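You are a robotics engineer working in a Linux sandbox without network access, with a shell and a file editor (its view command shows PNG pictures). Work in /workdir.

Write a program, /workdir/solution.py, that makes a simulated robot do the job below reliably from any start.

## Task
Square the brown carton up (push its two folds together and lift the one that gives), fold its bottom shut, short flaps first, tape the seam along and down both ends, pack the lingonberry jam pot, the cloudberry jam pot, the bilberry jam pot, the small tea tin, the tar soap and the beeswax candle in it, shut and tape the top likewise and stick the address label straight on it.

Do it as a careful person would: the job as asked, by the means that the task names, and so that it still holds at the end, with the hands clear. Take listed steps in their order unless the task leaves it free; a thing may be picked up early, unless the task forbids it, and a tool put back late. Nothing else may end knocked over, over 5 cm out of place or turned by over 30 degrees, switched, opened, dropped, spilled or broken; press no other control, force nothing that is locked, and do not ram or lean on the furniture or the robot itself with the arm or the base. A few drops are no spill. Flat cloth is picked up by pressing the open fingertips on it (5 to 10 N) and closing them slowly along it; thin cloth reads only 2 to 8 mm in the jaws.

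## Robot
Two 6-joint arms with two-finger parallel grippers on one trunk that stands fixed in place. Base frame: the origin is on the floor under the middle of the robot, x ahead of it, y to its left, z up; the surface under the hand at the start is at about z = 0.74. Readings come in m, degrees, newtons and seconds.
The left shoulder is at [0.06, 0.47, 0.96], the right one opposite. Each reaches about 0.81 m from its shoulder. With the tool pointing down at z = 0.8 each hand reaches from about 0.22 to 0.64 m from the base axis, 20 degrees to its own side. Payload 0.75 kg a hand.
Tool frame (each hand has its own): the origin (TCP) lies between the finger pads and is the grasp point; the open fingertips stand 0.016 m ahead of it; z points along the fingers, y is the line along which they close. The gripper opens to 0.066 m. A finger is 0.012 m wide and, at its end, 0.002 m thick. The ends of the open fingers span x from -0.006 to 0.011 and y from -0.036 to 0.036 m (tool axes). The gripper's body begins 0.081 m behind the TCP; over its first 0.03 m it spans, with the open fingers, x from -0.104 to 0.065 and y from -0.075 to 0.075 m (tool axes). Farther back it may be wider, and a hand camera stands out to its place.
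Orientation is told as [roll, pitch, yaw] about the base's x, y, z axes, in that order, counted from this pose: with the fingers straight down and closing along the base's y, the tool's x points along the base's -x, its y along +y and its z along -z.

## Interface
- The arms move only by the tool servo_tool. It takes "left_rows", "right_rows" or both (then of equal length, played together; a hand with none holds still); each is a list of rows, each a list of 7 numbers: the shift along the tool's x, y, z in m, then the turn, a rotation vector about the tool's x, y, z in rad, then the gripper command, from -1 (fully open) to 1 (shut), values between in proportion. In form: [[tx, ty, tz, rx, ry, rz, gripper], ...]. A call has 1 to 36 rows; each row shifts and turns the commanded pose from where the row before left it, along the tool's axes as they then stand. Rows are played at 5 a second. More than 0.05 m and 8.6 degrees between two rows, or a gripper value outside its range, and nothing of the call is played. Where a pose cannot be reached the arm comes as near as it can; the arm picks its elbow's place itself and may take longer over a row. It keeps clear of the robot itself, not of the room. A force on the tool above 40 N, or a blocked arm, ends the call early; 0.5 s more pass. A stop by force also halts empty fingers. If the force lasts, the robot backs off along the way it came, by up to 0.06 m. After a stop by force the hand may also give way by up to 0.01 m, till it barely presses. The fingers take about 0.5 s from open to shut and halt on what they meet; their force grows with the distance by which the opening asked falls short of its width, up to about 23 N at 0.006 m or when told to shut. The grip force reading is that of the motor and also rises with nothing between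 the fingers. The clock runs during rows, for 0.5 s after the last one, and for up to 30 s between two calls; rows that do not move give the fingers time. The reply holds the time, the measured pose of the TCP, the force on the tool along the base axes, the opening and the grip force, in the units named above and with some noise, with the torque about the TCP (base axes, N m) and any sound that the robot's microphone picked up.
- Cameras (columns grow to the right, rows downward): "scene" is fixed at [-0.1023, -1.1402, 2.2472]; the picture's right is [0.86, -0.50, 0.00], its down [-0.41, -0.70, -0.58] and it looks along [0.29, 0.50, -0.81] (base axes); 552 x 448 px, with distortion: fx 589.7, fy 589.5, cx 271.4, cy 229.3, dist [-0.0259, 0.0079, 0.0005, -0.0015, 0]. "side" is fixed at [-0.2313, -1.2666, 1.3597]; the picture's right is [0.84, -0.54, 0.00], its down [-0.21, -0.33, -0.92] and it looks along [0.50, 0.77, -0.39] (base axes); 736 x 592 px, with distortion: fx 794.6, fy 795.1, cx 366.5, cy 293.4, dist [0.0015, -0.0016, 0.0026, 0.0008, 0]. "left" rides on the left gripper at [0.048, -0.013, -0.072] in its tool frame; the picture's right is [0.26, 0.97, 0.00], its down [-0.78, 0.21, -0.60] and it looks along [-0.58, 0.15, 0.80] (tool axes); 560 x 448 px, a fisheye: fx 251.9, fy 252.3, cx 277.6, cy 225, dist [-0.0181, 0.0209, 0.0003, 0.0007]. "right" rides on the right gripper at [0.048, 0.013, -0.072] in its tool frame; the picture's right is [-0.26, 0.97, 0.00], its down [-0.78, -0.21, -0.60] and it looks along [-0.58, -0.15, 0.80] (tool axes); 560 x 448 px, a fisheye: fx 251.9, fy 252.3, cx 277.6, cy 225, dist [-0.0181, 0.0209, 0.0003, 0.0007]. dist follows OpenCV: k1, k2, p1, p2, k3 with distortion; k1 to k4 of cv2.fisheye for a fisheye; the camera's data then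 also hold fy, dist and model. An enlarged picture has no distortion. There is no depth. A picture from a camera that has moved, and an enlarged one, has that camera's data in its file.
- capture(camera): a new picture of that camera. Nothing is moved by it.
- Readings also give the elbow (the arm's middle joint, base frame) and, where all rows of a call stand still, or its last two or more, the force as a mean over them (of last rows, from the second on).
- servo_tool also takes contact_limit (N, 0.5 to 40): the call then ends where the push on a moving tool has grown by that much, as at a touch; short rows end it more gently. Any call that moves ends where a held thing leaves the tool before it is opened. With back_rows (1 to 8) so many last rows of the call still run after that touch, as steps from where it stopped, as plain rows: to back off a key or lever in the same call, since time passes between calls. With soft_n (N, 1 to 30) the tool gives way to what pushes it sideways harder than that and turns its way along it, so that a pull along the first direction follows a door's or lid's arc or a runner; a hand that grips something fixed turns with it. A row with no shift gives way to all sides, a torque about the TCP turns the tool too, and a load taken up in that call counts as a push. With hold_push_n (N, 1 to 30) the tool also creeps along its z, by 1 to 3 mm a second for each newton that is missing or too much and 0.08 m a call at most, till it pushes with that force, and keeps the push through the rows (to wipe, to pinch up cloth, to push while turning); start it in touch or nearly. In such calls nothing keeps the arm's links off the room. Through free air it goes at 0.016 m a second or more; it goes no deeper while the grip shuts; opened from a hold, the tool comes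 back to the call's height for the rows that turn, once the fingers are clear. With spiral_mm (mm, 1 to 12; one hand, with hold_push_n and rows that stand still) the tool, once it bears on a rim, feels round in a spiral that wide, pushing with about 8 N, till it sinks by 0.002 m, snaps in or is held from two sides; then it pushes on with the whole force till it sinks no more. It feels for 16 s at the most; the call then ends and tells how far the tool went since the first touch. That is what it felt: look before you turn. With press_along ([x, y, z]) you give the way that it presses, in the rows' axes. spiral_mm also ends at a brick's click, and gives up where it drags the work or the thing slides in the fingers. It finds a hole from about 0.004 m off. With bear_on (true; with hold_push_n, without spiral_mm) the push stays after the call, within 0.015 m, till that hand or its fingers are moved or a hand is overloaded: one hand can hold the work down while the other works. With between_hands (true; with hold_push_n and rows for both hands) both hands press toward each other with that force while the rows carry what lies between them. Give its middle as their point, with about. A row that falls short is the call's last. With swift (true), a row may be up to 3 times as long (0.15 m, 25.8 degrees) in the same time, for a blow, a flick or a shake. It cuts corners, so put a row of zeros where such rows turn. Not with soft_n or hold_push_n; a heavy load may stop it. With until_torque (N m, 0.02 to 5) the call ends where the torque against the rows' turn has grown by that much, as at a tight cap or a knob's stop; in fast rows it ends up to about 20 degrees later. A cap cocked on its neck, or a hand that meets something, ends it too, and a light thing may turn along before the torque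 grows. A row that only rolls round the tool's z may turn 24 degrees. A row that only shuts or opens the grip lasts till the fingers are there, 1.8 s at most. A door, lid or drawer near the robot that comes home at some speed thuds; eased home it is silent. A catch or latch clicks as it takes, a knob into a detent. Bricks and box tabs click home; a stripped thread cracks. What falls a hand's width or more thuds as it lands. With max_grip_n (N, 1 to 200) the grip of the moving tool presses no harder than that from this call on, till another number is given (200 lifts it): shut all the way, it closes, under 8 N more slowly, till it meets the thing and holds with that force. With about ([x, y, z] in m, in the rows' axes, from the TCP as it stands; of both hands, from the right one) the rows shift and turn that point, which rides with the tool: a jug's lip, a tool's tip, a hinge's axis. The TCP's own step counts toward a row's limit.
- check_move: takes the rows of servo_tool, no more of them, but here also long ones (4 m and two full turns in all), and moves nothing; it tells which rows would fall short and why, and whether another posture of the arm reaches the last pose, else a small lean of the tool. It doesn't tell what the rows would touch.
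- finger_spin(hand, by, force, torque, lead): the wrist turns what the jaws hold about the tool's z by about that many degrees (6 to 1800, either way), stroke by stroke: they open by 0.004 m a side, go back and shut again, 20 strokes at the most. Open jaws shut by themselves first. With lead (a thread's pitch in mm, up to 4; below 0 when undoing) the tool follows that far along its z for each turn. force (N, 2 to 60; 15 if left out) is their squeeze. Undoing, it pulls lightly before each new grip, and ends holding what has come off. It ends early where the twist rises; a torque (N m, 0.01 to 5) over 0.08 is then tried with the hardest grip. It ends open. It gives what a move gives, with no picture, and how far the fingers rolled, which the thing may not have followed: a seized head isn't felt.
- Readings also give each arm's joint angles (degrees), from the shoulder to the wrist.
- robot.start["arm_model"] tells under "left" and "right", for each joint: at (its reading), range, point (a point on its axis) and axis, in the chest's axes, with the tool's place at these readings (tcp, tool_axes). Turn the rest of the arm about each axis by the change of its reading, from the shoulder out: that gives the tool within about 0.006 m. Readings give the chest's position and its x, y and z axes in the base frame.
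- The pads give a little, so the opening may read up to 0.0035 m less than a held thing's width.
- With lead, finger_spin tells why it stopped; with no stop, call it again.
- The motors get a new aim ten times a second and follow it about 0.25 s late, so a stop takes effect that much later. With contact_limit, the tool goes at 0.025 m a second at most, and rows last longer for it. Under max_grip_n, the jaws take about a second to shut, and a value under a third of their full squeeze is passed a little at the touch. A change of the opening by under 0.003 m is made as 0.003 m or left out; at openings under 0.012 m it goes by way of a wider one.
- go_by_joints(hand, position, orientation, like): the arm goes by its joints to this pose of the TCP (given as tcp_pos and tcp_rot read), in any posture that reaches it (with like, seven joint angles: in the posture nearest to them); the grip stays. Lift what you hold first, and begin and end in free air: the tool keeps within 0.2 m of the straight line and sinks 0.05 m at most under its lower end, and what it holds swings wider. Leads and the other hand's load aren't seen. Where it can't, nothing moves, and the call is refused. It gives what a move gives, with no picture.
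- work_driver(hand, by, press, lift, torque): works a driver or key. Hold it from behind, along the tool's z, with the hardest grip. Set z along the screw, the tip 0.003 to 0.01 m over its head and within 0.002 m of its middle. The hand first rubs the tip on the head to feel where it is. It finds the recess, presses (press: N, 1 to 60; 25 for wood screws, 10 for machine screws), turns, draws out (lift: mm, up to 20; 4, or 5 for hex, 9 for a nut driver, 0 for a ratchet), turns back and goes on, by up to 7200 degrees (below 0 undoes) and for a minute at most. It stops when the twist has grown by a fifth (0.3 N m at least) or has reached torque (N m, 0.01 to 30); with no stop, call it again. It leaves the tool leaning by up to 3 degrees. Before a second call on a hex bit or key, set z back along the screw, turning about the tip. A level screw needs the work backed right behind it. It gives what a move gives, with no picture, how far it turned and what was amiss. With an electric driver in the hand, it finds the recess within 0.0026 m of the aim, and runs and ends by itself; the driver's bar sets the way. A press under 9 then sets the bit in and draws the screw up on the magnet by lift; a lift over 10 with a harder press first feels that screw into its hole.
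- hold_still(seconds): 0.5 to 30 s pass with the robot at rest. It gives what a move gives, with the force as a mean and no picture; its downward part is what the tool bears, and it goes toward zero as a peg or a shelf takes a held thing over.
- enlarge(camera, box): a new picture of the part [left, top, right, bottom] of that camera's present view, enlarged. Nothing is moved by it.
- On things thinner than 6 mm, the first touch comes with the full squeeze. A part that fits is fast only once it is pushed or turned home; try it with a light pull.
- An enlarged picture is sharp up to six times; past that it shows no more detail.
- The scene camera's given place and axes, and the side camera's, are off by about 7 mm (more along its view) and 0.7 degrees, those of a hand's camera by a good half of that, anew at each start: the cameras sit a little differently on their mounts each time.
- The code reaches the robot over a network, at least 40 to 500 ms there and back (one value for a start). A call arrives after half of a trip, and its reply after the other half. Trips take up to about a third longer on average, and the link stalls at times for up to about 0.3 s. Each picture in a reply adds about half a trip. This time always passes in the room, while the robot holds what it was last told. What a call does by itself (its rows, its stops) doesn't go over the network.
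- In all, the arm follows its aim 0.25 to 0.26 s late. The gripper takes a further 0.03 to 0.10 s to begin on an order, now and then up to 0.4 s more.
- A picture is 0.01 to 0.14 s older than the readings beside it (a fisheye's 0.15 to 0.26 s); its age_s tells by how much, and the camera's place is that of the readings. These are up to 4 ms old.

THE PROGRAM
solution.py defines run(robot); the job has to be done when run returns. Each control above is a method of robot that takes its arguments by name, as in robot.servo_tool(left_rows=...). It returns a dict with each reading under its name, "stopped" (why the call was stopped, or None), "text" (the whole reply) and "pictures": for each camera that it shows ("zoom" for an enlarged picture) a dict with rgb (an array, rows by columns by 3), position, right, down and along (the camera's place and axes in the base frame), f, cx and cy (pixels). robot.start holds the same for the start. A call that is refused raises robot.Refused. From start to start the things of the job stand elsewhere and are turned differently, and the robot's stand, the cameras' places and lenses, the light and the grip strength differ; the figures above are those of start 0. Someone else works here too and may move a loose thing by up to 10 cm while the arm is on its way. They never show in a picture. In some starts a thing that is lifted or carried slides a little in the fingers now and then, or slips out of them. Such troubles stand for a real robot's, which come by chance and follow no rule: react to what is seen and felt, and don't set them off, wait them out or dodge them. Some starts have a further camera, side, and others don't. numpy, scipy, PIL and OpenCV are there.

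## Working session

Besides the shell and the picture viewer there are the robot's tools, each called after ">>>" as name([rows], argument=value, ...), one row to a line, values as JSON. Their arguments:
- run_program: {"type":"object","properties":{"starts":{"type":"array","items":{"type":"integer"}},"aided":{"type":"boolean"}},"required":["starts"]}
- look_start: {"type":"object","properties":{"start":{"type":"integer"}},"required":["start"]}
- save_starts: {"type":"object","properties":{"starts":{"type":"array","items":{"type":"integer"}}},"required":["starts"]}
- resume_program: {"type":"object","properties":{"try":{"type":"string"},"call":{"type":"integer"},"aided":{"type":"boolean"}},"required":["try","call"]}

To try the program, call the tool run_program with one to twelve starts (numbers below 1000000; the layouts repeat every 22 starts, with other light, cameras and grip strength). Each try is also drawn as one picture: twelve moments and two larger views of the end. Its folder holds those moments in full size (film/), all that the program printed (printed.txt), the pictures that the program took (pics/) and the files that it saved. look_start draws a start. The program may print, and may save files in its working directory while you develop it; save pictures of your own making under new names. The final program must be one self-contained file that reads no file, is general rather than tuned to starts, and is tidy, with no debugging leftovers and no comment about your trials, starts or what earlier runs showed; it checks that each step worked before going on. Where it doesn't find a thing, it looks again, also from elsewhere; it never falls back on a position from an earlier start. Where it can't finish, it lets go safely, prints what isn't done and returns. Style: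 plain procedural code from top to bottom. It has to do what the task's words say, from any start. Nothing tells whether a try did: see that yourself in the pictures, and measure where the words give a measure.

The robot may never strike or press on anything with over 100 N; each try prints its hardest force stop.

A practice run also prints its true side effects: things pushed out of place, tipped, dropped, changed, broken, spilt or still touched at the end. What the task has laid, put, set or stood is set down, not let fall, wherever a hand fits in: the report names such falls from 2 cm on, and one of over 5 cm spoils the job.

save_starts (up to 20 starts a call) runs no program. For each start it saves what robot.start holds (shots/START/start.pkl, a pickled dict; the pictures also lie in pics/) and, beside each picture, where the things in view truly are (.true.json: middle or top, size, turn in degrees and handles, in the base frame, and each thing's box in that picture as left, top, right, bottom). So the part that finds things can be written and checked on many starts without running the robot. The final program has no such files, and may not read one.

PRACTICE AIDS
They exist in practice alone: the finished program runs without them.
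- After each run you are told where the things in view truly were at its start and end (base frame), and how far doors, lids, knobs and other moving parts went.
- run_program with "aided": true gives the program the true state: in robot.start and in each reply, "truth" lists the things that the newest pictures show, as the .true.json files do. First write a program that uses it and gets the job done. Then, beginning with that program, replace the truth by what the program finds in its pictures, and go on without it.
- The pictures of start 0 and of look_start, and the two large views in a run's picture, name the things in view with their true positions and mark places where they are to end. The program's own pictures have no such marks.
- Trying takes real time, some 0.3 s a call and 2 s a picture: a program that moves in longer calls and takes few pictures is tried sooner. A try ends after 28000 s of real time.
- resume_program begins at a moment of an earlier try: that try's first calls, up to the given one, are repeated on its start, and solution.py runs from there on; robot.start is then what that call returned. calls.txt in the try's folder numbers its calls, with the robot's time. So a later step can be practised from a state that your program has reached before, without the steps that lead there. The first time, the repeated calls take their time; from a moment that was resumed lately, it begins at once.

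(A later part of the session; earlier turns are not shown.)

```bash
cd /workdir; wc -l src/*.py; ls dev | head -80; cat dev/ALL; cat dev/ed.py; cat dev/mk.py
```

```text
   317 src/a_motion.py
   302 src/b_see.py
   324 src/b_zfind.py
   314 src/c_goods.py
   425 src/d_carton.py
   233 src/e_tape.py
    70 src/f_flip.py
   122 src/g_label.py
    40 src/z_run.py
  2147 total
ALL
SV_087_start1.pk
SV_089_start11.pk
SV_089_start14.pk
SV_089_start5.pk
SV_089_start9.pk
SV_092_start0.pk
SV_092_start15.pk
SV_092_start18.pk
SV_092_start2.pk
SV_092_start20.pk
SV_092_start3.pk
SV_092_start5.pk
SV_092_start7.pk
S_084_start11.pk
S_084_start13.pk
S_084_start14.pk
S_084_start9.pk
S_085_start1.pk
S_085_start14.pk
S_085_start20.pk
S_085_start8.pk
aid.py
boxcases.py
build.py
c3.pk
cal.py
cal2.py
cal3.py
cal4.py
carve.py
cases.py
col.py
coll.py
dims.py
dims2.py
dry.py
dry_old.py
dryall.sh
e.py
e_close.py
e_flip.py
e_hold.py
e_overfold.py
e_short.py
e_stand.py
e_tip2.py
ed.py
er.sh
exp.py
exp_calib.py
fl.sh
flaps.py
geo.py
gunfit.py
guns.json
last.sh
lg.sh
lib.py
mk.py
mont.py
off.py
ov.py
pop.py
sb.py
scan.py
scene_0.pk
scene_1.pk
scene_11.pk
scene_14.pk
scene_15.pk
scene_18.pk
scene_2.pk
scene_20.pk
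scene_3.pk
scene_5.pk
scene_7.pk
scene_9.pk
see0.py
src.py
survey;clear_work_area;square_up;stand_up;shut_flaps;tape_seam;turn_over;pack;shut_top;tape_seam;stick_labeldef sub(f,*pairs):
    p='/workdir/src/'+f; s=open(p).read()
    for a,b in zip(pairs[::2],pairs[1::2]):
        assert a in s,(f,a); s=s.replace(a,b)
    open(p,'w').write(s)
def cut(f,a,b,new):
    p='/workdir/src/'+f; s=open(p).read(); i=s.index(a); j=s.index(b,i) if b else len(s); open(p,'w').write(s[:i]+new+s[j:])
# mk.py 'stage;stage' [run call] : builds solution.py = src/*.py + dev/aid.py + dev/x.py ; mk.py final : src only, dev calls stripped
import sys,glob,os,re,pickle,json
src='\n\n'.join(open(f).read() for f in sorted(glob.glob('/workdir/src/*.py')))
if sys.argv[1]!='final':
    res=None
    if len(sys.argv)>2:
        d,=glob.glob(f'/workdir/runs/{sys.argv[2] if chr(95) in sys.argv[2] else sys.argv[2]+chr(42)}'); n=int(sys.argv[3])
        k=max(k for k in (int(f.split('_')[-1][:-3]) for f in glob.glob(d+'/state_*.pk')) if k<=n); s,dev=pickle.load(open(f'{d}/state_{k}.pk','rb'))
        if k<n:
            P=[(int(os.path.basename(f).split('_')[0][1:]),f) for f in glob.glob(d+'/p[0-9]*.json')]; P=sorted(p for p in P if k<p[0]<=n+int(os.environ.get('AHEAD',0)))
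            if P: s.update({a:pickle.loads(bytes.fromhex(b)) for a,b in json.load(open(P[-1][1]))['S'].items()})
            dev['n']=n; dev['sync']=True
        res=pickle.dumps((s,dev)); print(d,k,n)
    src+=open('/workdir/dev/aid.py').read()+'\n'+open('/workdir/dev/x.py').read()+open('/workdir/dev/exp.py').read()+f"\nSTAGES={sys.argv[1].split(';')!r}\nRESUME={res!r}\nPEEK={os.environ.get('PEEK','')!r}\n"
else:
    src=re.sub(r'(?m)^ *(log|peek\w*)\(.*\)\n','',src)
open(os.environ.get('OUT','/workdir/solution.py'),'w').write(src)
```

```bash
cd /workdir; cat src/a_motion.py
```

```text
"""Squares up a flat carton, seals its bottom, packs it, seals its top and labels it."""
import math

import cv2
import numpy as np
from scipy.linalg import block_diag
from scipy.optimize import linear_sum_assignment
from scipy.spatial.transform import Rotation

X, Y, Z = np.eye(3)
HANDS = ('left', 'right')
OPEN, SHUT = -1.0, 1.0
TABLE = 0.74
STRAIGHT_DOWN = np.diag([-1.0, 1.0, -1.0])
SHOULDER = {'left': np.array([0.06, 0.47, 0.96]), 'right': np.array([0.06, -0.47, 0.96])}
UPPER_ARM, FOREARM, WRIST_TO_TCP = 0.3058, 0.3, 0.1997
JOINT_LOW = np.array([-175, -100, -5, -172, -100, -172])
JOINT_HIGH = np.array([175, 68, 160, 172, 122, 172])
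JOINT_SIGN = {'left': np.array([-1, 1, 1, -1, 1, -1]), 'right': np.ones(6)}

S = {}  # the robot, its newest readings, what the hands were told and where things were seen


class GiveUp(Exception):
    """A step could not be done."""


# ---------------------------------------------------------------- geometry

def vec(*values):
    return np.array(values, float)


def unit(v):
    return v / np.linalg.norm(v)


def heading(az):
    return vec(math.cos(math.radians(az)), math.sin(math.radians(az)), 0)


def axes_of(az):
    return heading(az), heading(az + 90)


def sloping(direction, degrees):
    return math.cos(math.radians(degrees)) * direction + math.sin(math.radians(degrees)) * Z


def azimuth(v):
    return float(np.degrees(np.arctan2(v[1], v[0])))


def wrap(angle, period=360):
    return (angle + period / 2) % period - period / 2


def spin(rotvec):
    return cv2.Rodrigues(np.asarray(rotvec, float))[0]


def rotvec_of(R):
    return cv2.Rodrigues(R)[0].ravel()


def turn(axis, degrees):
    return spin(axis * math.radians(degrees))


def pointing(az, pitch=90, roll=0):
    """Tool axes for fingers that point to az, pitch below level. Roll 0 has the hand's camera below them."""
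    return turn(Z, az) @ turn(Y, pitch - 90) @ STRAIGHT_DOWN @ turn(Z, -roll)


def grip_for(gap):
    return float(np.clip(1 - gap / 0.033, OPEN, SHUT))


def raised(pose, by):
    return (pose[0] + by * Z, *pose[1:])


def between(a, b, steps):
    """The poses from a (left out) to b."""
    rv = rotvec_of(a[1].T @ b[1])
    return [(a[0] + (b[0] - a[0]) * k / steps, a[1] @ spin(rv * k / steps)) for k in range(1, steps + 1)]


def steps_for(a, b, length, degrees):
    angle = np.degrees(np.linalg.norm(rotvec_of(a[1].T @ b[1])))
    return max(1, int(np.ceil(max(np.linalg.norm(b[0] - a[0]) / length, angle / degrees) - 1e-6)))


# ---------------------------------------------------------------- the arms

def postures(hand, p, R):
    """The wrist's distance from the shoulder and the two sets of joint angles that reach a pose."""
    x, y, z = (p - WRIST_TO_TCP * R[:, 2] - SHOULDER[hand]).tolist()
    reach = math.sqrt(x * x + y * y + z * z)
    m = min(max(reach, 0.05), UPPER_ARM + FOREARM - 1e-4)
    waist, rise = math.atan2(y, x), math.atan2(z, math.hypot(x, y))
    lift = rise + math.acos((UPPER_ARM ** 2 + m * m - FOREARM ** 2) / (2 * UPPER_ARM * m))
    slope = math.acos((FOREARM ** 2 + m * m - UPPER_ARM ** 2) / (2 * FOREARM * m)) - rise
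    cw, sw, cs, ss = math.cos(waist), math.sin(waist), math.cos(slope), math.sin(slope)
    M = (np.array([[cw * cs, sw * cs, -ss], [-sw, cw, 0], [cw * ss, sw * ss, cs]]) @ R).tolist()
    bend, twist = math.atan2(math.hypot(M[1][2], M[2][2]), M[0][2]), math.atan2(M[1][2], -M[2][2])
    ct, st = math.cos(twist), math.sin(twist)
    roll = math.atan2(math.sin(bend) * M[0][1] + math.cos(bend) * (ct * M[2][1] - st * M[1][1]), ct * M[1][1] + st * M[2][1])
    waist, lift, slope, twist, bend, roll = map(math.degrees, (waist, lift, slope, twist, bend, roll))
    arm = [waist, 78.8 - lift, slope + 11.2 + lift]
    return reach, np.array([arm + [twist, bend, roll], arm + [wrap(twist + 180), -bend, wrap(roll + 180)]])


def pose_of(hand, q):
    """The tool's pose at these joint angles."""
    lift = 78.8 - q[1]
    slope = q[2] - 11.2 - lift
    wrist = SHOULDER[hand] + UPPER_ARM * sloping(heading(q[0]), lift) + FOREARM * sloping(heading(q[0]), -slope)
    R = turn(Z, q[0]) @ turn(Y, slope) @ turn(X, q[3]) @ turn(Y, q[4]) @ turn(X, q[5]) @ np.c_[-Z, Y, X]
    return wrist + WRIST_TO_TCP * R[:, 2], R


def nearest_posture(hand, p, R, like):
    reach, options = postures(hand, p, R)
    changes = wrap(options - like)
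    return reach, like + changes[np.abs(changes).sum(axis=1).argmin()]


def ease(reach, q):
    """How far a posture is from the joints' ends, full stretch and a straight wrist, in about degrees."""
    return min((0.6 - reach) * 500, np.minimum(q - JOINT_LOW, JOINT_HIGH - q).min(), abs(q[4]) - 9)


def ease_along(hand, q, ways):
    """The least ease on the path through ways, for an arm that starts in posture q."""
    least = 90.0
    for a, b in zip([ways[0]] + list(ways), ways):
        for p, R in between(a, b, steps_for(a, b, 0.04, 10)):
            reach, q = nearest_posture(hand, p, R, q)
            least = min(least, ease(reach, q))
    return least


def best_posture(hand, ways):
    """The ease of a path and the posture to begin it in."""
    now = joints(hand)
    rated = [(ease_along(hand, q, ways), q) for q in postures(hand, *ways[0][:2])[1]]
    return max(rated, key=lambda r: min(r[0], 12) - 0.01 * np.abs(r[1] - now).max())


def call(name, **args):
    reply = getattr(S['robot'], name)(**args)
    if 'left_tcp_pos' in reply:
        S['now'] = reply
    S['heard'] += ' '.join(line for line in reply['text'].split('\n') if line.startswith('heard'))
    return reply


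def joints(hand):
    return np.delete(np.array(S['now'][hand + '_joint angles'], float), 2) * JOINT_SIGN[hand]


def read_tool(hand):
    R = Rotation.from_euler('xyz', S['now'][hand + '_tcp_rot'], degrees=True).as_matrix()
    return np.array(S['now'][hand + '_tcp_pos'], float), R @ STRAIGHT_DOWN


def offset_pose(hand, pose, q, offsets):
    """Where a pose that rides on the hand gets to when the arm's joints and its foot are off by offsets."""
    (p0, R0), (p1, R1) = pose_of(hand, q), pose_of(hand, q + offsets[:6])
    return p1 + R1 @ R0.T @ (pose[0] - p0) + offsets[6:9], R1 @ R0.T @ pose[1]


def tool(hand):
    """The tool's true pose, as far as the pictures have shown how the readings err."""
    return offset_pose(hand, read_tool(hand), joints(hand), S['offsets'][hand])


def as_read(hand, pose, q):
    """What the readings say when the tool truly is at a pose, in posture q."""
    return offset_pose(hand, pose, q, -S['offsets'][hand])


def gap(hand):
    return S['now'][hand + '_finger_gap']


def reset_aim(hand, aim, told):
    S['aim'][hand], S['told'][hand], S['bias'][hand] = aim, told, np.zeros(6)


def move(left=None, right=None, speed=0.15, rate=38, rest=1, **options):
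    """Lead the hands through lists of (position, axes[, grip]). Tells whether they were not stopped."""
    ways = {h: w for h, w in zip(HANDS, (left, right)) if w}
    rows, q = {h: [] for h in ways}, {h: joints(h) for h in ways}
    for i in range(max(map(len, ways.values()))):
        goals = {}
        for h, w in ways.items():
            p, R, *grip = w[min(i, len(w) - 1)]
            for pose in between(S['aim'][h], (p, R), steps_for(S['aim'][h], (p, R), 0.04, 10)):
                q[h] = nearest_posture(h, *pose, q[h])[1]
            S['aim'][h] = (p, R)
            S['grip'][h] = grip[0] if grip else S['grip'][h]
            p, R = as_read(h, (p, R), q[h])
            goals[h] = (p + S['bias'][h][:3], spin(S['bias'][h][3:]) @ R)
        steps = max(steps_for(S['told'][h], goals[h], speed / 5, rate / 5) for h in ways)
        for h in ways:
            for p, R in between(S['told'][h], goals[h], steps):
                p0, R0 = S['told'][h]
                rows[h].append([*map(float, R0.T @ (p - p0)), *map(float, rotvec_of(R0.T @ R)), S['grip'][h]])
                S['told'][h] = (p, R)
    for h in ways:
        rows[h] += [[0.0] * 6 + [S['grip'][h]]] * rest
    for i in range(0, max(map(len, rows.values())), 36):
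        reply = call('servo_tool', **{h + '_rows': r[i:i + 36] for h, r in rows.items()}, **options)
        if reply['stopped'] or 'out of reach' in reply['text']:
            for h in ways:
                reset_aim(h, tool(h), read_tool(h))
            return False
    return True


def go(hand, *ways, **options):
    return move(**{hand: list(ways)}, **options)


def shift(hand, *offsets, **options):
    """Move the aim by offsets, each counted from where it is now."""
    p, R = S['aim'][hand]
    return go(hand, *[(p + d, R) for d in offsets], **options)


def set_grip(hand, grip, rest=4):
    return go(hand, (*S['aim'][hand], grip), rest=rest)


def press_down(hand, push, offset, **options):
    """Move by an offset while the robot keeps a downward push. The aim follows as the tool creeps down."""
    p, R = S['aim'][hand]
    done = go(hand, (p + offset, R), hold_push_n=push, press_along=(R.T @ -Z).tolist(), **options)
    crept = tool(hand)[0][2] - S['aim'][hand][0][2]
    S['aim'][hand], S['told'][hand] = raised(S['aim'][hand], crept), raised(S['told'][hand], crept)
    return done


def let_up(hand, by=0.06):
    """Lift a hand that has pressed down. The robot aimed deeper than it was told, so the lag is taken anew."""
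    if shift(hand, by * Z, speed=0.1):
        trim(hand, gain=1)


def trim(hand, free=None, gain=0.85):
    """The joints are soft: from now on, ask for as much more as the tool fell short, except along free."""
    (p, R), (q, Q) = S['aim'][hand], tool(hand)
    short = p - q
    if free is not None:
        short -= free * (short @ free)
    S['bias'][hand] = S['bias'][hand] + gain * np.r_[short, rotvec_of(R @ Q.T)]


def detour(hand, goal, q):
    """By how much to rise first and to come down last, so that a move by the joints clears what stands on the table."""
    blocks, now, rated = obstacles(), S['aim'][hand], []
    wanted = min(0.05, room_for(now, blocks) - 0.008, room_for(goal, blocks) - 0.008)
    for up, down in ((0, 0), (0.06, 0), (0, 0.06), (0.06, 0.06), (0.12, 0), (0, 0.12), (0.12, 0.06), (0.06, 0.12), (0.12, 0.12), (0.2, 0.12), (0.12, 0.2)):
        ends = []
        for pose, like, by in ((now, joints(hand), up), (goal, q, down)):
            reach, options = postures(hand, *raised(pose, by)[:2])
            nearest = options[np.abs(options - like).sum(axis=1).argmin()]
            ends += [nearest] if by == 0 or ease(reach, nearest) > 0 else []
        if len(ends) == 2:
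            room = min(room_for(pose_of(hand, ends[0] + s * (ends[1] - ends[0])), blocks) for s in np.linspace(0.05, 0.95, 15))
            rated.append((room, up, down))
            if room > wanted:
                break
    return max(rated)[1:]


def swing_to(hand, pose, q):
    """Go by the joints to a pose, in the posture nearest to q. Tells whether there was a way."""
    told = as_read(hand, pose, nearest_posture(hand, *pose, q)[1])
    rpy = Rotation.from_matrix(told[1] @ STRAIGHT_DOWN).as_euler('xyz', degrees=True)
    try:
        call('go_by_joints', hand=hand, position=told[0].tolist(), orientation=rpy.tolist(),
             like=np.insert(q * JOINT_SIGN[hand], 2, 0).tolist())
    except S['robot'].Refused:
        return False
    reset_aim(hand, pose, told)
    return True


def travel(hand, *ways):
    """Go through free air to the first of ways, in the posture that suits all of them."""
    q = best_posture(hand, ways)[1]
    up, down = detour(hand, ways[0][:2], q) if 'goods' in S else (0, 0)
    if up:
        shift(hand, up * Z, rest=0)
    if len(ways[0]) > 2 and ways[0][2] != S['grip'][hand]:
        set_grip(hand, ways[0][2], rest=0)
    goal = raised(ways[0], down)[:2]
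    if not swing_to(hand, goal, q):
        start, options = joints(hand), postures(hand, *goal)[1]
        end = options[np.abs(options - q).sum(axis=1).argmin()]
        for part in (start + s * (end - start) for s in (1 / 3, 2 / 3, 1)):
            part[4] = math.copysign(max(abs(part[4]), 8), part[4])
            if not swing_to(hand, pose_of(hand, part), part):
                raise GiveUp(f'the {hand} arm finds no way')
    if down:
        go(hand, ways[0])


def begin(robot):
    S.update(robot=robot, now=robot.start, heard='', aim={}, told={}, bias={}, grip={h: OPEN for h in HANDS},
             offsets={h: np.zeros(15) for h in HANDS}, doubt=first_doubt(), tone=dict.fromkeys(HANDS, TABLE_TONE),
             flaps=dict(ALL_OPEN))
    for hand in HANDS:
        reset_aim(hand, tool(hand), read_tool(hand))
```

```bash
cd /workdir; cat src/d_carton.py
```

```text
# ---------------------------------------------------------------- squaring the carton up

LONG, SHORT, FLAP = 0.107, 0.0765, 0.075  # half length, half width, a flap's depth
GYRATION = 0.115  # the flat carton's mean radius, for its friction on the table
FOLDING_Y = -0.14  # farther left, the right arm cannot fold the carton over
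HIGH, LOW = 0.172, 0.099  # the upper creases over the table: standing on open flaps, standing on its bottom


def tip_at(point, R, grip=OPEN):
    return point - 0.016 * R[:, 2], R, grip


def tip(hand):
    p, R = tool(hand)
    return p + 0.016 * R[:, 2]


def lift_off(hand, by=0.1):
    shift(hand, by * Z)


def feel(hand, pose, direction, first, last):
    """Step from a pose along a direction till the hand lags. Tells how far to aim for a bare touch."""
    lags = []
    for distance in np.arange(first, last, 0.004):
        if not go(hand, (pose[0] + distance * direction, *pose[1:]), speed=0.05):
            return (tool(hand)[0] - pose[0]) @ direction
        lags.append((S['aim'][hand][0] - tool(hand)[0]) @ direction)
        if lags[-1] > lags[0] + 0.004:
            break
    return distance - lags[-1] + lags[0]


def touch_down(hand, pose):
    """Lower the fingertips till something stops them. Tells how far above the pose that is."""
    go(hand, raised(pose, 0.027))
    trim(hand)
    return -feel(hand, pose, -Z, -0.012, 0.017)


def edge_pushes():
    """Straight pushes with both open fingertips on an edge of the flat carton: their start, way and end, and the
    shift and turn that they give it, all in the carton's own axes."""
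    for side, (depth, half) in zip((0, 90, 180, 270), 2 * [(0.187, 0.123), (0.128, 0.182)]):
        for offset in np.linspace(0.06 - half, half - 0.06, 5):
            for skew in (-20, -10, 0, 10, 20):
                way, across = axes_of(side + 180 + skew)
                start = depth * heading(side) + offset * heading(side + 90) - (0.016 + 0.0007 * abs(skew)) * way
                middle, az = 0 * Z, 0.0
                for length in np.arange(0.02, 0.29, 0.005):
                    for point in (start + length * way + 0.036 * s * across for s in (-1, 1)):
                        out, along = axes_of(side + az)
                        into, arm = max(0, depth - (point - middle) @ out), (point - middle) @ along
                        middle = middle - out * into * GYRATION ** 2 / (GYRATION ** 2 + arm ** 2)
                        az += math.degrees(into * arm / (GYRATION ** 2 + arm ** 2))
                    if abs((start + length * way - middle) @ along) > half - 0.04:
                        break
                    yield start, side + 180 + skew, start + length * way, middle, az


def flat_outline(middle, az):
    ring = [(s, t) for s in np.linspace(-1, 1, 13) for t in np.linspace(-1, 1, 9) if max(abs(s), abs(t)) == 1]
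    return middle + np.array(ring) * (0.182, 0.123) @ np.array(axes_of(az))


def misplacement(middle, az):
    P, pop_az = S['pop place']
    d = middle - 0.075 * heading(az) - P
    return math.sqrt(2.5 * d[0] ** 2 + d[1] ** 2 + (0.0035 * wrap(az - pop_az)) ** 2)


def best_push():
    """The hand's path for the push that brings the flat carton nearest to where it is popped open."""
    O, az = S['carton']
    middle, T, blocks = O + 0.075 * heading(az), turn(Z, az), obstacles()[:-1]
    least = min(0.012, clearance(flat_outline(middle, az), blocks).min() - 0.002)
    rated = [(misplacement(middle + T @ by, az + swing) + 0.05 * np.linalg.norm(end - start), start, way, end, by, swing)
             for start, way, end, by, swing in edge_pushes()]
    for cost, start, way, end, by, swing in sorted(rated, key=lambda push: push[0]):
        if cost > misplacement(middle, az):
            return None
        if min(clearance(flat_outline(middle + s * T @ by, az + s * swing), blocks).min() for s in (0.5, 1)) < least:
            continue
        for pitch, flip in ((90, 0), (90, 180), (75, 0), (75, 180), (62, 0), (62, 180)):
            R = pointing(az + way + flip, pitch)
            path = [tip_at(middle + T @ point, R) for point in (start + 0.1 * Z, start, end)]
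            swept = path + between(path[1], path[2], 6)
            if min(room_for(pose, blocks) for pose in swept) > 0.012 and best_posture('right', path)[0] > 1:
                return path, (middle + T @ by - 0.075 * heading(az + swing), az + swing)
    return None


def place_carton():
    """Push the flat carton to where both hands reach its folds."""
    for _ in range(10):
        find_carton()
        O, az = S['carton']
        miss = misplacement(O + 0.075 * heading(az), az)
        push = best_push() if miss > 0.024 else None
        if push is None:
            break
        (above, first, last), S['carton'] = push
        travel('right', above, first, last)
        level = touch_down('right', first) + 0.004
        level = level if level > -0.007 else 0.005  # beyond the table's edge there is nothing to feel
        go('right', raised(first, level + 0.015), raised(first, level), speed=0.08)
        for _ in range(2):
            if go('right', raised(last, level), speed=0.07):
                trim('right')
        go('right', (last[0] + 0.015 * unit(first[0] - last[0]) + 0.02 * Z, last[1]), raised(last, 0.12))
    if miss > 0.05:
        raise GiveUp('the carton could not be brought within reach')


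def pop_open(height):
    """Push the two folds together and lift the right one till the carton gives.

    It gives only where the fingertips' corners meet the folds near their creases."""
    O, az = S['carton']
    ex, R = heading(az), pointing(az + 180, 77)
    stop, start = tip_at(O - 0.122 * ex, pointing(az, 55, 90), SHUT), tip_at(O + 0.277 * ex, R, 0.5)
    travel('left', raised(stop, 0.1), stop, tip_at(O - 0.13 * ex, pointing(az, 44)))
    go('left', raised(stop, touch_down('left', stop) - 0.007))
    travel('right', raised(start, 0.1), start, *[fold_pose(O, az, angle, 0) for angle in (20, 90, 135)])
    level = touch_down('right', start) + height
    go('right', raised(start, level + 0.02), raised(start, level), speed=0.05)

    def toward(length, rise):
        foot = O + ((tip('left') - O) @ ex) * ex + ((tip('left') - O) @ heading(az + 90) * 0.5) * heading(az + 90)
        return tip_at(foot + level * Z + length * sloping(ex, rise), R, 0.5)

    def span():
        return np.linalg.norm(tip('right') - tip('left'))

    go('right', toward(0.337, 0), speed=0.05)
    flat = span()
    for length, rise in ((0.337, 11), (0.327, 12), (0.318, 12), (0.31, 12)) if flat > 0.352 else ():
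        if not go('right', toward(length, rise), speed=0.05, rest=3):
            break
        if span() < flat - 0.004:
            go('right', toward(0.312, 17), speed=0.04, rest=8)
            break
    S['carton'], S['wall angle'] = (O + ((tip('left') - O) @ ex + 0.108) * ex, az), 11
    go('right', toward(0.35, 9), toward(0.39, 6), speed=0.05)
    shift('left', 0.03 * Z - 0.02 * ex, 0.09 * Z - 0.04 * ex)
    lift_off('right')


def fold_pose(O, az, angle, squeeze):
    """The right fingers' sides on the free fold, with the side walls at an angle to the table."""
    ex = heading(az)
    R = pointing(az + 180, 90 + np.interp(angle, [12, 50, 70, 90, 125, 150], [-13, 4, 15, 38, 38, 25]))
    touch = vec(-0.009, 0, 0) - np.interp(angle, [55, 85], [0.02, 0]) * vec(0.32, 0, 1)
    return O + 0.106 * ex + 0.005 * Z + (0.15 - squeeze) * sloping(ex, angle) - R @ touch, R, OPEN


def fold_over():
    """Fold the walls well past square, so that they spring back to it."""
    O, az = S['carton']
    ex = heading(az)
    stop = tip_at(O - 0.116 * ex, pointing(az, 44))
    travel('left', raised(stop, 0.08), stop)
    stop = raised(stop, touch_down('left', stop))
    if O[1] > FOLDING_Y + 0.012:
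        go('left', stop)
        stop = (stop[0] + (O[1] - FOLDING_Y + 0.01) * ex, *stop[1:])
        go('left', stop, speed=0.06)
        O = O + ((tip('left') - O) @ ex + 0.108) * ex
    go('left', raised(stop, -0.006))
    first = max(17, S['wall angle'] + 3)
    start = fold_pose(O, az, first, 0)
    travel('right', (start[0] + 0.04 * ex + 0.08 * Z, *start[1:]), *[fold_pose(O, az, angle, 0) for angle in (first, 90, 135)])
    go('right', (start[0] + 0.03 * ex + 0.01 * Z, *start[1:]))
    trim('right')
    feel('right', start, -ex, -0.012, 0.04)
    O = O + ((tool('right')[0] - start[0]) @ ex - 0.002) * ex
    stop = tip('left')
    for angle in [a for a in (24, 32, 42, 52, 62, 72, 82) if a > first + 3]:
        trim('right', gain=0.7)
        O, stop = O + ((tip('left') - stop) @ ex) * ex, tip('left')
        go('right', fold_pose(O, az, angle - 4, 0), fold_pose(O, az, angle, 0), speed=0.06)
    S['carton'], S['wall angle'], S['bias']['right'] = (O, az), 90, S['bias']['right'] * 0.3
    go('right', fold_pose(O, az, 90, 0.01), fold_pose(O, az, 94, 0.016), speed=0.06)
    shift('left', 0.05 * Z - 0.03 * ex, 0.13 * Z - 0.09 * ex, 0.18 * Z - 0.16 * ex)
    S['bias']['right'] = np.zeros(6)
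    go('right', *[fold_pose(O, az, a, 0.014) for a in range(95, 121, 5)],
       *[fold_pose(O, az, a, 0.01) for a in (125, 130, 135, 138)], speed=0.06, rest=25)
    peek_carton()
    go('right', *[fold_pose(O, az, a, 0.002) for a in range(135, 80, -10)], speed=0.07, rest=0)
    shift('right', 0.02 * (Z + ex), 0.08 * (Z + ex))


def square_up():
    """Pop the carton open and fold it over till its walls rest about square."""
    for height in (0.007, 0.004, 0.009, 0.002, 0.006, 0.011):
        place_carton()
        pop_open(height)
        find_tube()
        if S['wall angle'] > 7:
            break
        park('left')
    else:
        raise GiveUp('the carton does not give')
    for _ in range(3):
        fold_over()
        find_tube()
        if S['wall angle'] > 72:
            return
    raise GiveUp('the carton does not stay square')


def lift_tube(c, box_az):
    """Pinch the upper wall of the lying tube through its bottom end and stand the tube bottom up."""
    O, az = S['carton']
    ex, ey = axes_of(az)
    pinch = (O + 0.153 * sloping(ex, S['wall angle']) + 0.007 * Z - 0.052 * ey, pointing(az + 90, 13, 90))
    before = (pinch[0] - 0.105 * ey + 0.006 * Z, pointing(az + 90, 15, 90), OPEN)
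    put = (c - SHORT * heading(box_az + 90) + (HIGH + 0.003) * Z, pointing(box_az))
    carry = [raised(pinch, 0.11), (put[0] + vec(0.05, -0.05, 0.1), pointing(az + 90, 90, 90)), raised(put, 0.04)]
    travel('right', raised(before, 0.08), before, pinch, *carry, put)
    go('right', before)
    trim('right')
    go('right', pinch, speed=0.08)
    go('right', (*raised(pinch, 0.012), SHUT), speed=0.02, rest=3)
    held = go('right', *carry, speed=0.1, rate=30)
    if held:
        trim('right', free=Z)
        go('right', raised(put, -0.004), speed=0.04)
    set_grip('right', -0.2)
    lift_off('right', 0.14)
    S['box'], S['crease'] = (c, box_az), HIGH


def stand_up():
    for _ in range(3):
        lift_tube(*S['box place'])
        try:
            return find_box(**ALL_OPEN)
        except GiveUp:
            del S['box']
            find_tube()
    raise GiveUp('the carton does not stand')


# ---------------------------------------------------------------- shutting the flaps

LOWER_TIP, UPPER_TIP, UNDER_TIP = vec(0.002, 0.036, 0.016), vec(0.002, -0.035, 0.016), vec(-0.004, 0, 0.016)


def on_flap(crease, inward, angle, r):
    """The point r from the crease on the outside of a flap that is folded in by angle."""
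    return crease + r * sloping(inward, 90 - angle) + 0.002 * np.sin(np.radians(angle)) * sloping(inward, 180 - angle)


def far_flap_pose(crease, inward, angle, lift):
    """The lower finger draws the far short flap toward the robot."""
    R = pointing(azimuth(-inward), np.interp(angle, [60, 105], [36, 64]), 90)
    point = on_flap(crease, inward, angle, np.interp(angle, [25, 55], [FLAP, 0.058]))
    return point - np.interp(angle, [15, 50], [0.018, 0]) * sloping(inward, 13) + lift * Z - R @ LOWER_TIP, R, OPEN


def near_flap_pose(crease, inward, angle, lift):
    """The lower finger's back lies on the near short flap's edge."""
    pitch = np.interp(angle, [45, 75, 100], [13, 30, 42])
    R = turn(inward, np.interp(angle, [30, 70], [0, 16])) @ pointing(azimuth(inward), pitch, 90)
    over = 0.032 * sloping(inward, 22 - pitch)
    return on_flap(crease, inward, angle, FLAP) + over + lift * Z - R @ LOWER_TIP, R, OPEN


def short_flaps_pose(height, along, up, pitch):
    """The lower finger's back keeps the near short flap down while the upper fingertip presses the far one."""
    c, az = S['box']
    e, f = axes_of(az)
    R = turn(e, 16) @ pointing(az, pitch, 90)
    return c + along * e + 0.005 * f + (height - 0.004 + up) * Z - R @ UPPER_TIP, R, OPEN


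def long_flap_pose(crease, inward, angle, lift, over, yaw=0):
    """The shut fingers lie on a long flap's edge and reach over it."""
    d, pitch = turn(Z, yaw) @ inward, np.interp(angle, [55, 90], [5, 26])
    R = pointing(azimuth(d), pitch, 180)
    over = over / (d @ inward) * sloping(d, 18 - pitch)
    return on_flap(crease, inward, angle, FLAP) + over + lift * Z - R @ UNDER_TIP, R, SHUT


def lid_pose(height, along, over, lift):
    """The left fingertips press the shut flaps, over beyond the seam."""
    c, az = S['box']
    R = pointing(az - 80, np.interp(lift, [0, 0.04], [25, 21]), 180)
    return c + along * heading(az) + over * heading(az - 80) + (height + lift) * Z - R @ UNDER_TIP, R, SHUT


def hold_lid(height, along, over):
    go('left', lid_pose(height, along, over, -0.008), speed=0.05, rest=0)
    press_down('left', 16, 0 * Z, rest=7, bear_on=True)


def move_hold(height, along, over):
    let_up('left')
    go('left', lid_pose(height, along, over, 0.04), lid_pose(height, along, over, 0.012))
    hold_lid(height, along, over)


def splay_long_flaps(height):
    """Bend the long flaps a little outward, so that the short ones pass between them."""
    c, az = S['box']
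    R = pointing(az + 90)
    for side in (1, -1):
        out = side * heading(az + 90)
        path = [tip_at(c + across * out + (height + up) * Z, R, SHUT) for across, up in (
            (0.03, 0.14), (0.03, 0.055), (SHORT + 0.012, 0.055), (0.03, 0.055), (0.03, 0.14))]
        if side > 0:
            travel('right', *path)
        go('right', path[1])
        trim('right')
        go('right', path[2], speed=0.05, rest=5)
        go('right', path[3], rest=0)
    go('right', path[4])


def short_crease(height, end):
    c, az = S['box']
    e, f = axes_of(az)
    return c + end * LONG * e + 0.012 * f + (height - 0.004) * Z, -end * e


def crease_short_flap(height, end):
    """Fold a short flap right in, so that it springs back only half way."""
    steps = [(0, 0.06), (0, 0.015)] + [(a, np.interp(a, [30, 60], [-0.013, -0.007])) for a in range(0, 101, 10)]
    steps += [(80, 0.005), (60, 0.02), (55, 0.12)]
    path = [(far_flap_pose if end > 0 else near_flap_pose)(*short_crease(height, end), *step) for step in steps]
    travel('right', *path)
    go('right', path[1])
    go('right', *path[2:-3], speed=0.04)
    go('right', *path[-3:], speed=0.08)


def left_flap_path(height):
    """The left fingers fold their long flap by its edge and let it spring back."""
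    c, az = S['box']
    e, f = axes_of(az)
    steps = [(0, 0.06), (0, 0.02)] + [(a, -0.009) for a in (2, 12, 22, 33, 45, 55, 65, 75, 83)] + [(72, 0.02), (58, 0.04), (45, 0.055)]
    return [long_flap_pose(c + SHORT * f + 0.078 * e + height * Z, -f, a, lift, np.interp(a, [2, 22, 33], [0.02, 0.027, 0.025]),
                           np.interp(a, [45, 90], [4, 10])) for a, lift in steps]


def press_left_flap(height):
    """The left fingertips press their flap flat, short of the seam."""
    c, az = S['box']
    e, f = axes_of(az)
    crease, R = c + SHORT * f + 0.072 * e + height * Z, pointing(az - 80, 32, 180)
    path = [(on_flap(crease, -f, a, 0.045) + lift * Z - R @ UNDER_TIP, R, SHUT)
            for a, lift in ((44, 0.07), (44, 0.022), (44, 0), (52, -0.003), (61, -0.005), (70, -0.007), (80, -0.009), (90, -0.012))]
    go('left', *path[:2], speed=0.1)
    trim('left')
    go('left', *path[2:], speed=0.05)


def begin_left_flap(height):
    """The right hand holds both short flaps down till the left long flap leans over them.

    The left fingers press on that flap's edge all the while, which also keeps the box from sliding."""
    f, long_path = heading(S['box'][1] + 90), left_flap_path(height)
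    travel('left', (long_path[0][0] + 0.08 * f, *long_path[0][1:]), *long_path)
    path = [short_flaps_pose(height, *step) for step in (
        (0.036, 0.17, 30), (0.036, 0.12, 30), (0.052, 0.078, 32), (0.062, 0.05, 35), (0.064, 0.03, 42),
        (0.065, 0.012, 50), (0.062, -0.004, 56), (0.058, -0.016, 58))]
    away = [(path[-1][0] + up * Z - aside * f, *path[-1][1:]) for up, aside in ((0.07, 0.008), (0.15, 0.03), (0.22, 0.15))]
    travel('right', *path, *away)
    move(left=long_path[:2], right=path[1:2], speed=0.1)
    trim('left')
    trim('right')
    go('left', long_path[2], speed=0.04)
    go('right', *path[2:], speed=0.04)
    peek(height)
    go('left', *long_path[3:6], speed=0.03, rest=3)
    peek(height)
    go('right', away[0], speed=0.06, rest=0)
    go('right', *away[1:], rest=0)


def fold_long_flaps(height):
    """Fold the left flap the rest of the way, then the right one, and hand both over to the left fingertips."""
    path = left_flap_path(height)
    go('left', *path[6:11], speed=0.05, rest=3)
    go('left', *path[11:], speed=0.08)
    find_box(['right'], 0.04, left=45)
    press_left_flap(height)
    peek(height)
    c, az = S['box']
    e, f = axes_of(az)
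    steps = [(0, 0.06), (0, 0.015)] + [(a, -0.007) for a in range(0, 81, 10)] + [(88, -0.002)]
    path = [long_flap_pose(c - SHORT * f + 0.012 * e + height * Z, f, a, lift, 0.025) for a, lift in steps]
    travel('right', (path[0][0] - 0.04 * f, *path[0][1:]), *path)
    go('right', *path[:2])
    trim('right')
    go('right', *path[2:], speed=0.04)
    press_down('right', 7, 0 * Z, rest=6)
    peek(height)
    go('left', *[lid_pose(height, *step) for step in ((0.072, -0.035, 0.045), (-0.065, -0.04, 0.045), (-0.065, 0.02, 0.035), (-0.065, 0.02, 0.015))])
    hold_lid(height, -0.065, 0.02)
    let_up('right')
    shift('right', 0.06 * Z - 0.1 * f)


def shut_flaps():
    """Fold the short flaps, then the long ones. The left hand is left holding them down."""
    height = S['crease']
    for _ in range(4):
        bring_box(*S['box place'])
        for name, end in 2 * (('far', 1), ('near', -1)):
            if S['flaps'][name] < 40:
                crease_short_flap(height, end)
                find_box(['right'], **{name: 55})
        begin_left_flap(height)
        find_box(['right'], 0.04, far=85, near=85, left=35)
        if S['flaps']['left'] > 21 and min(S['flaps']['far'], S['flaps']['near']) > 66:
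            fold_long_flaps(height)
            find_box(['right'], 0.04, **ALL_SHUT)
            if min(S['flaps'].values()) > 75:
                return
        let_up('left', 0.1)
        shift('left', 0.04 * Z + 0.08 * heading(S['box'][1] + 90))
        find_box(far=55, near=55, left=0, right=0)
    raise GiveUp('the flaps could not be shut')
```

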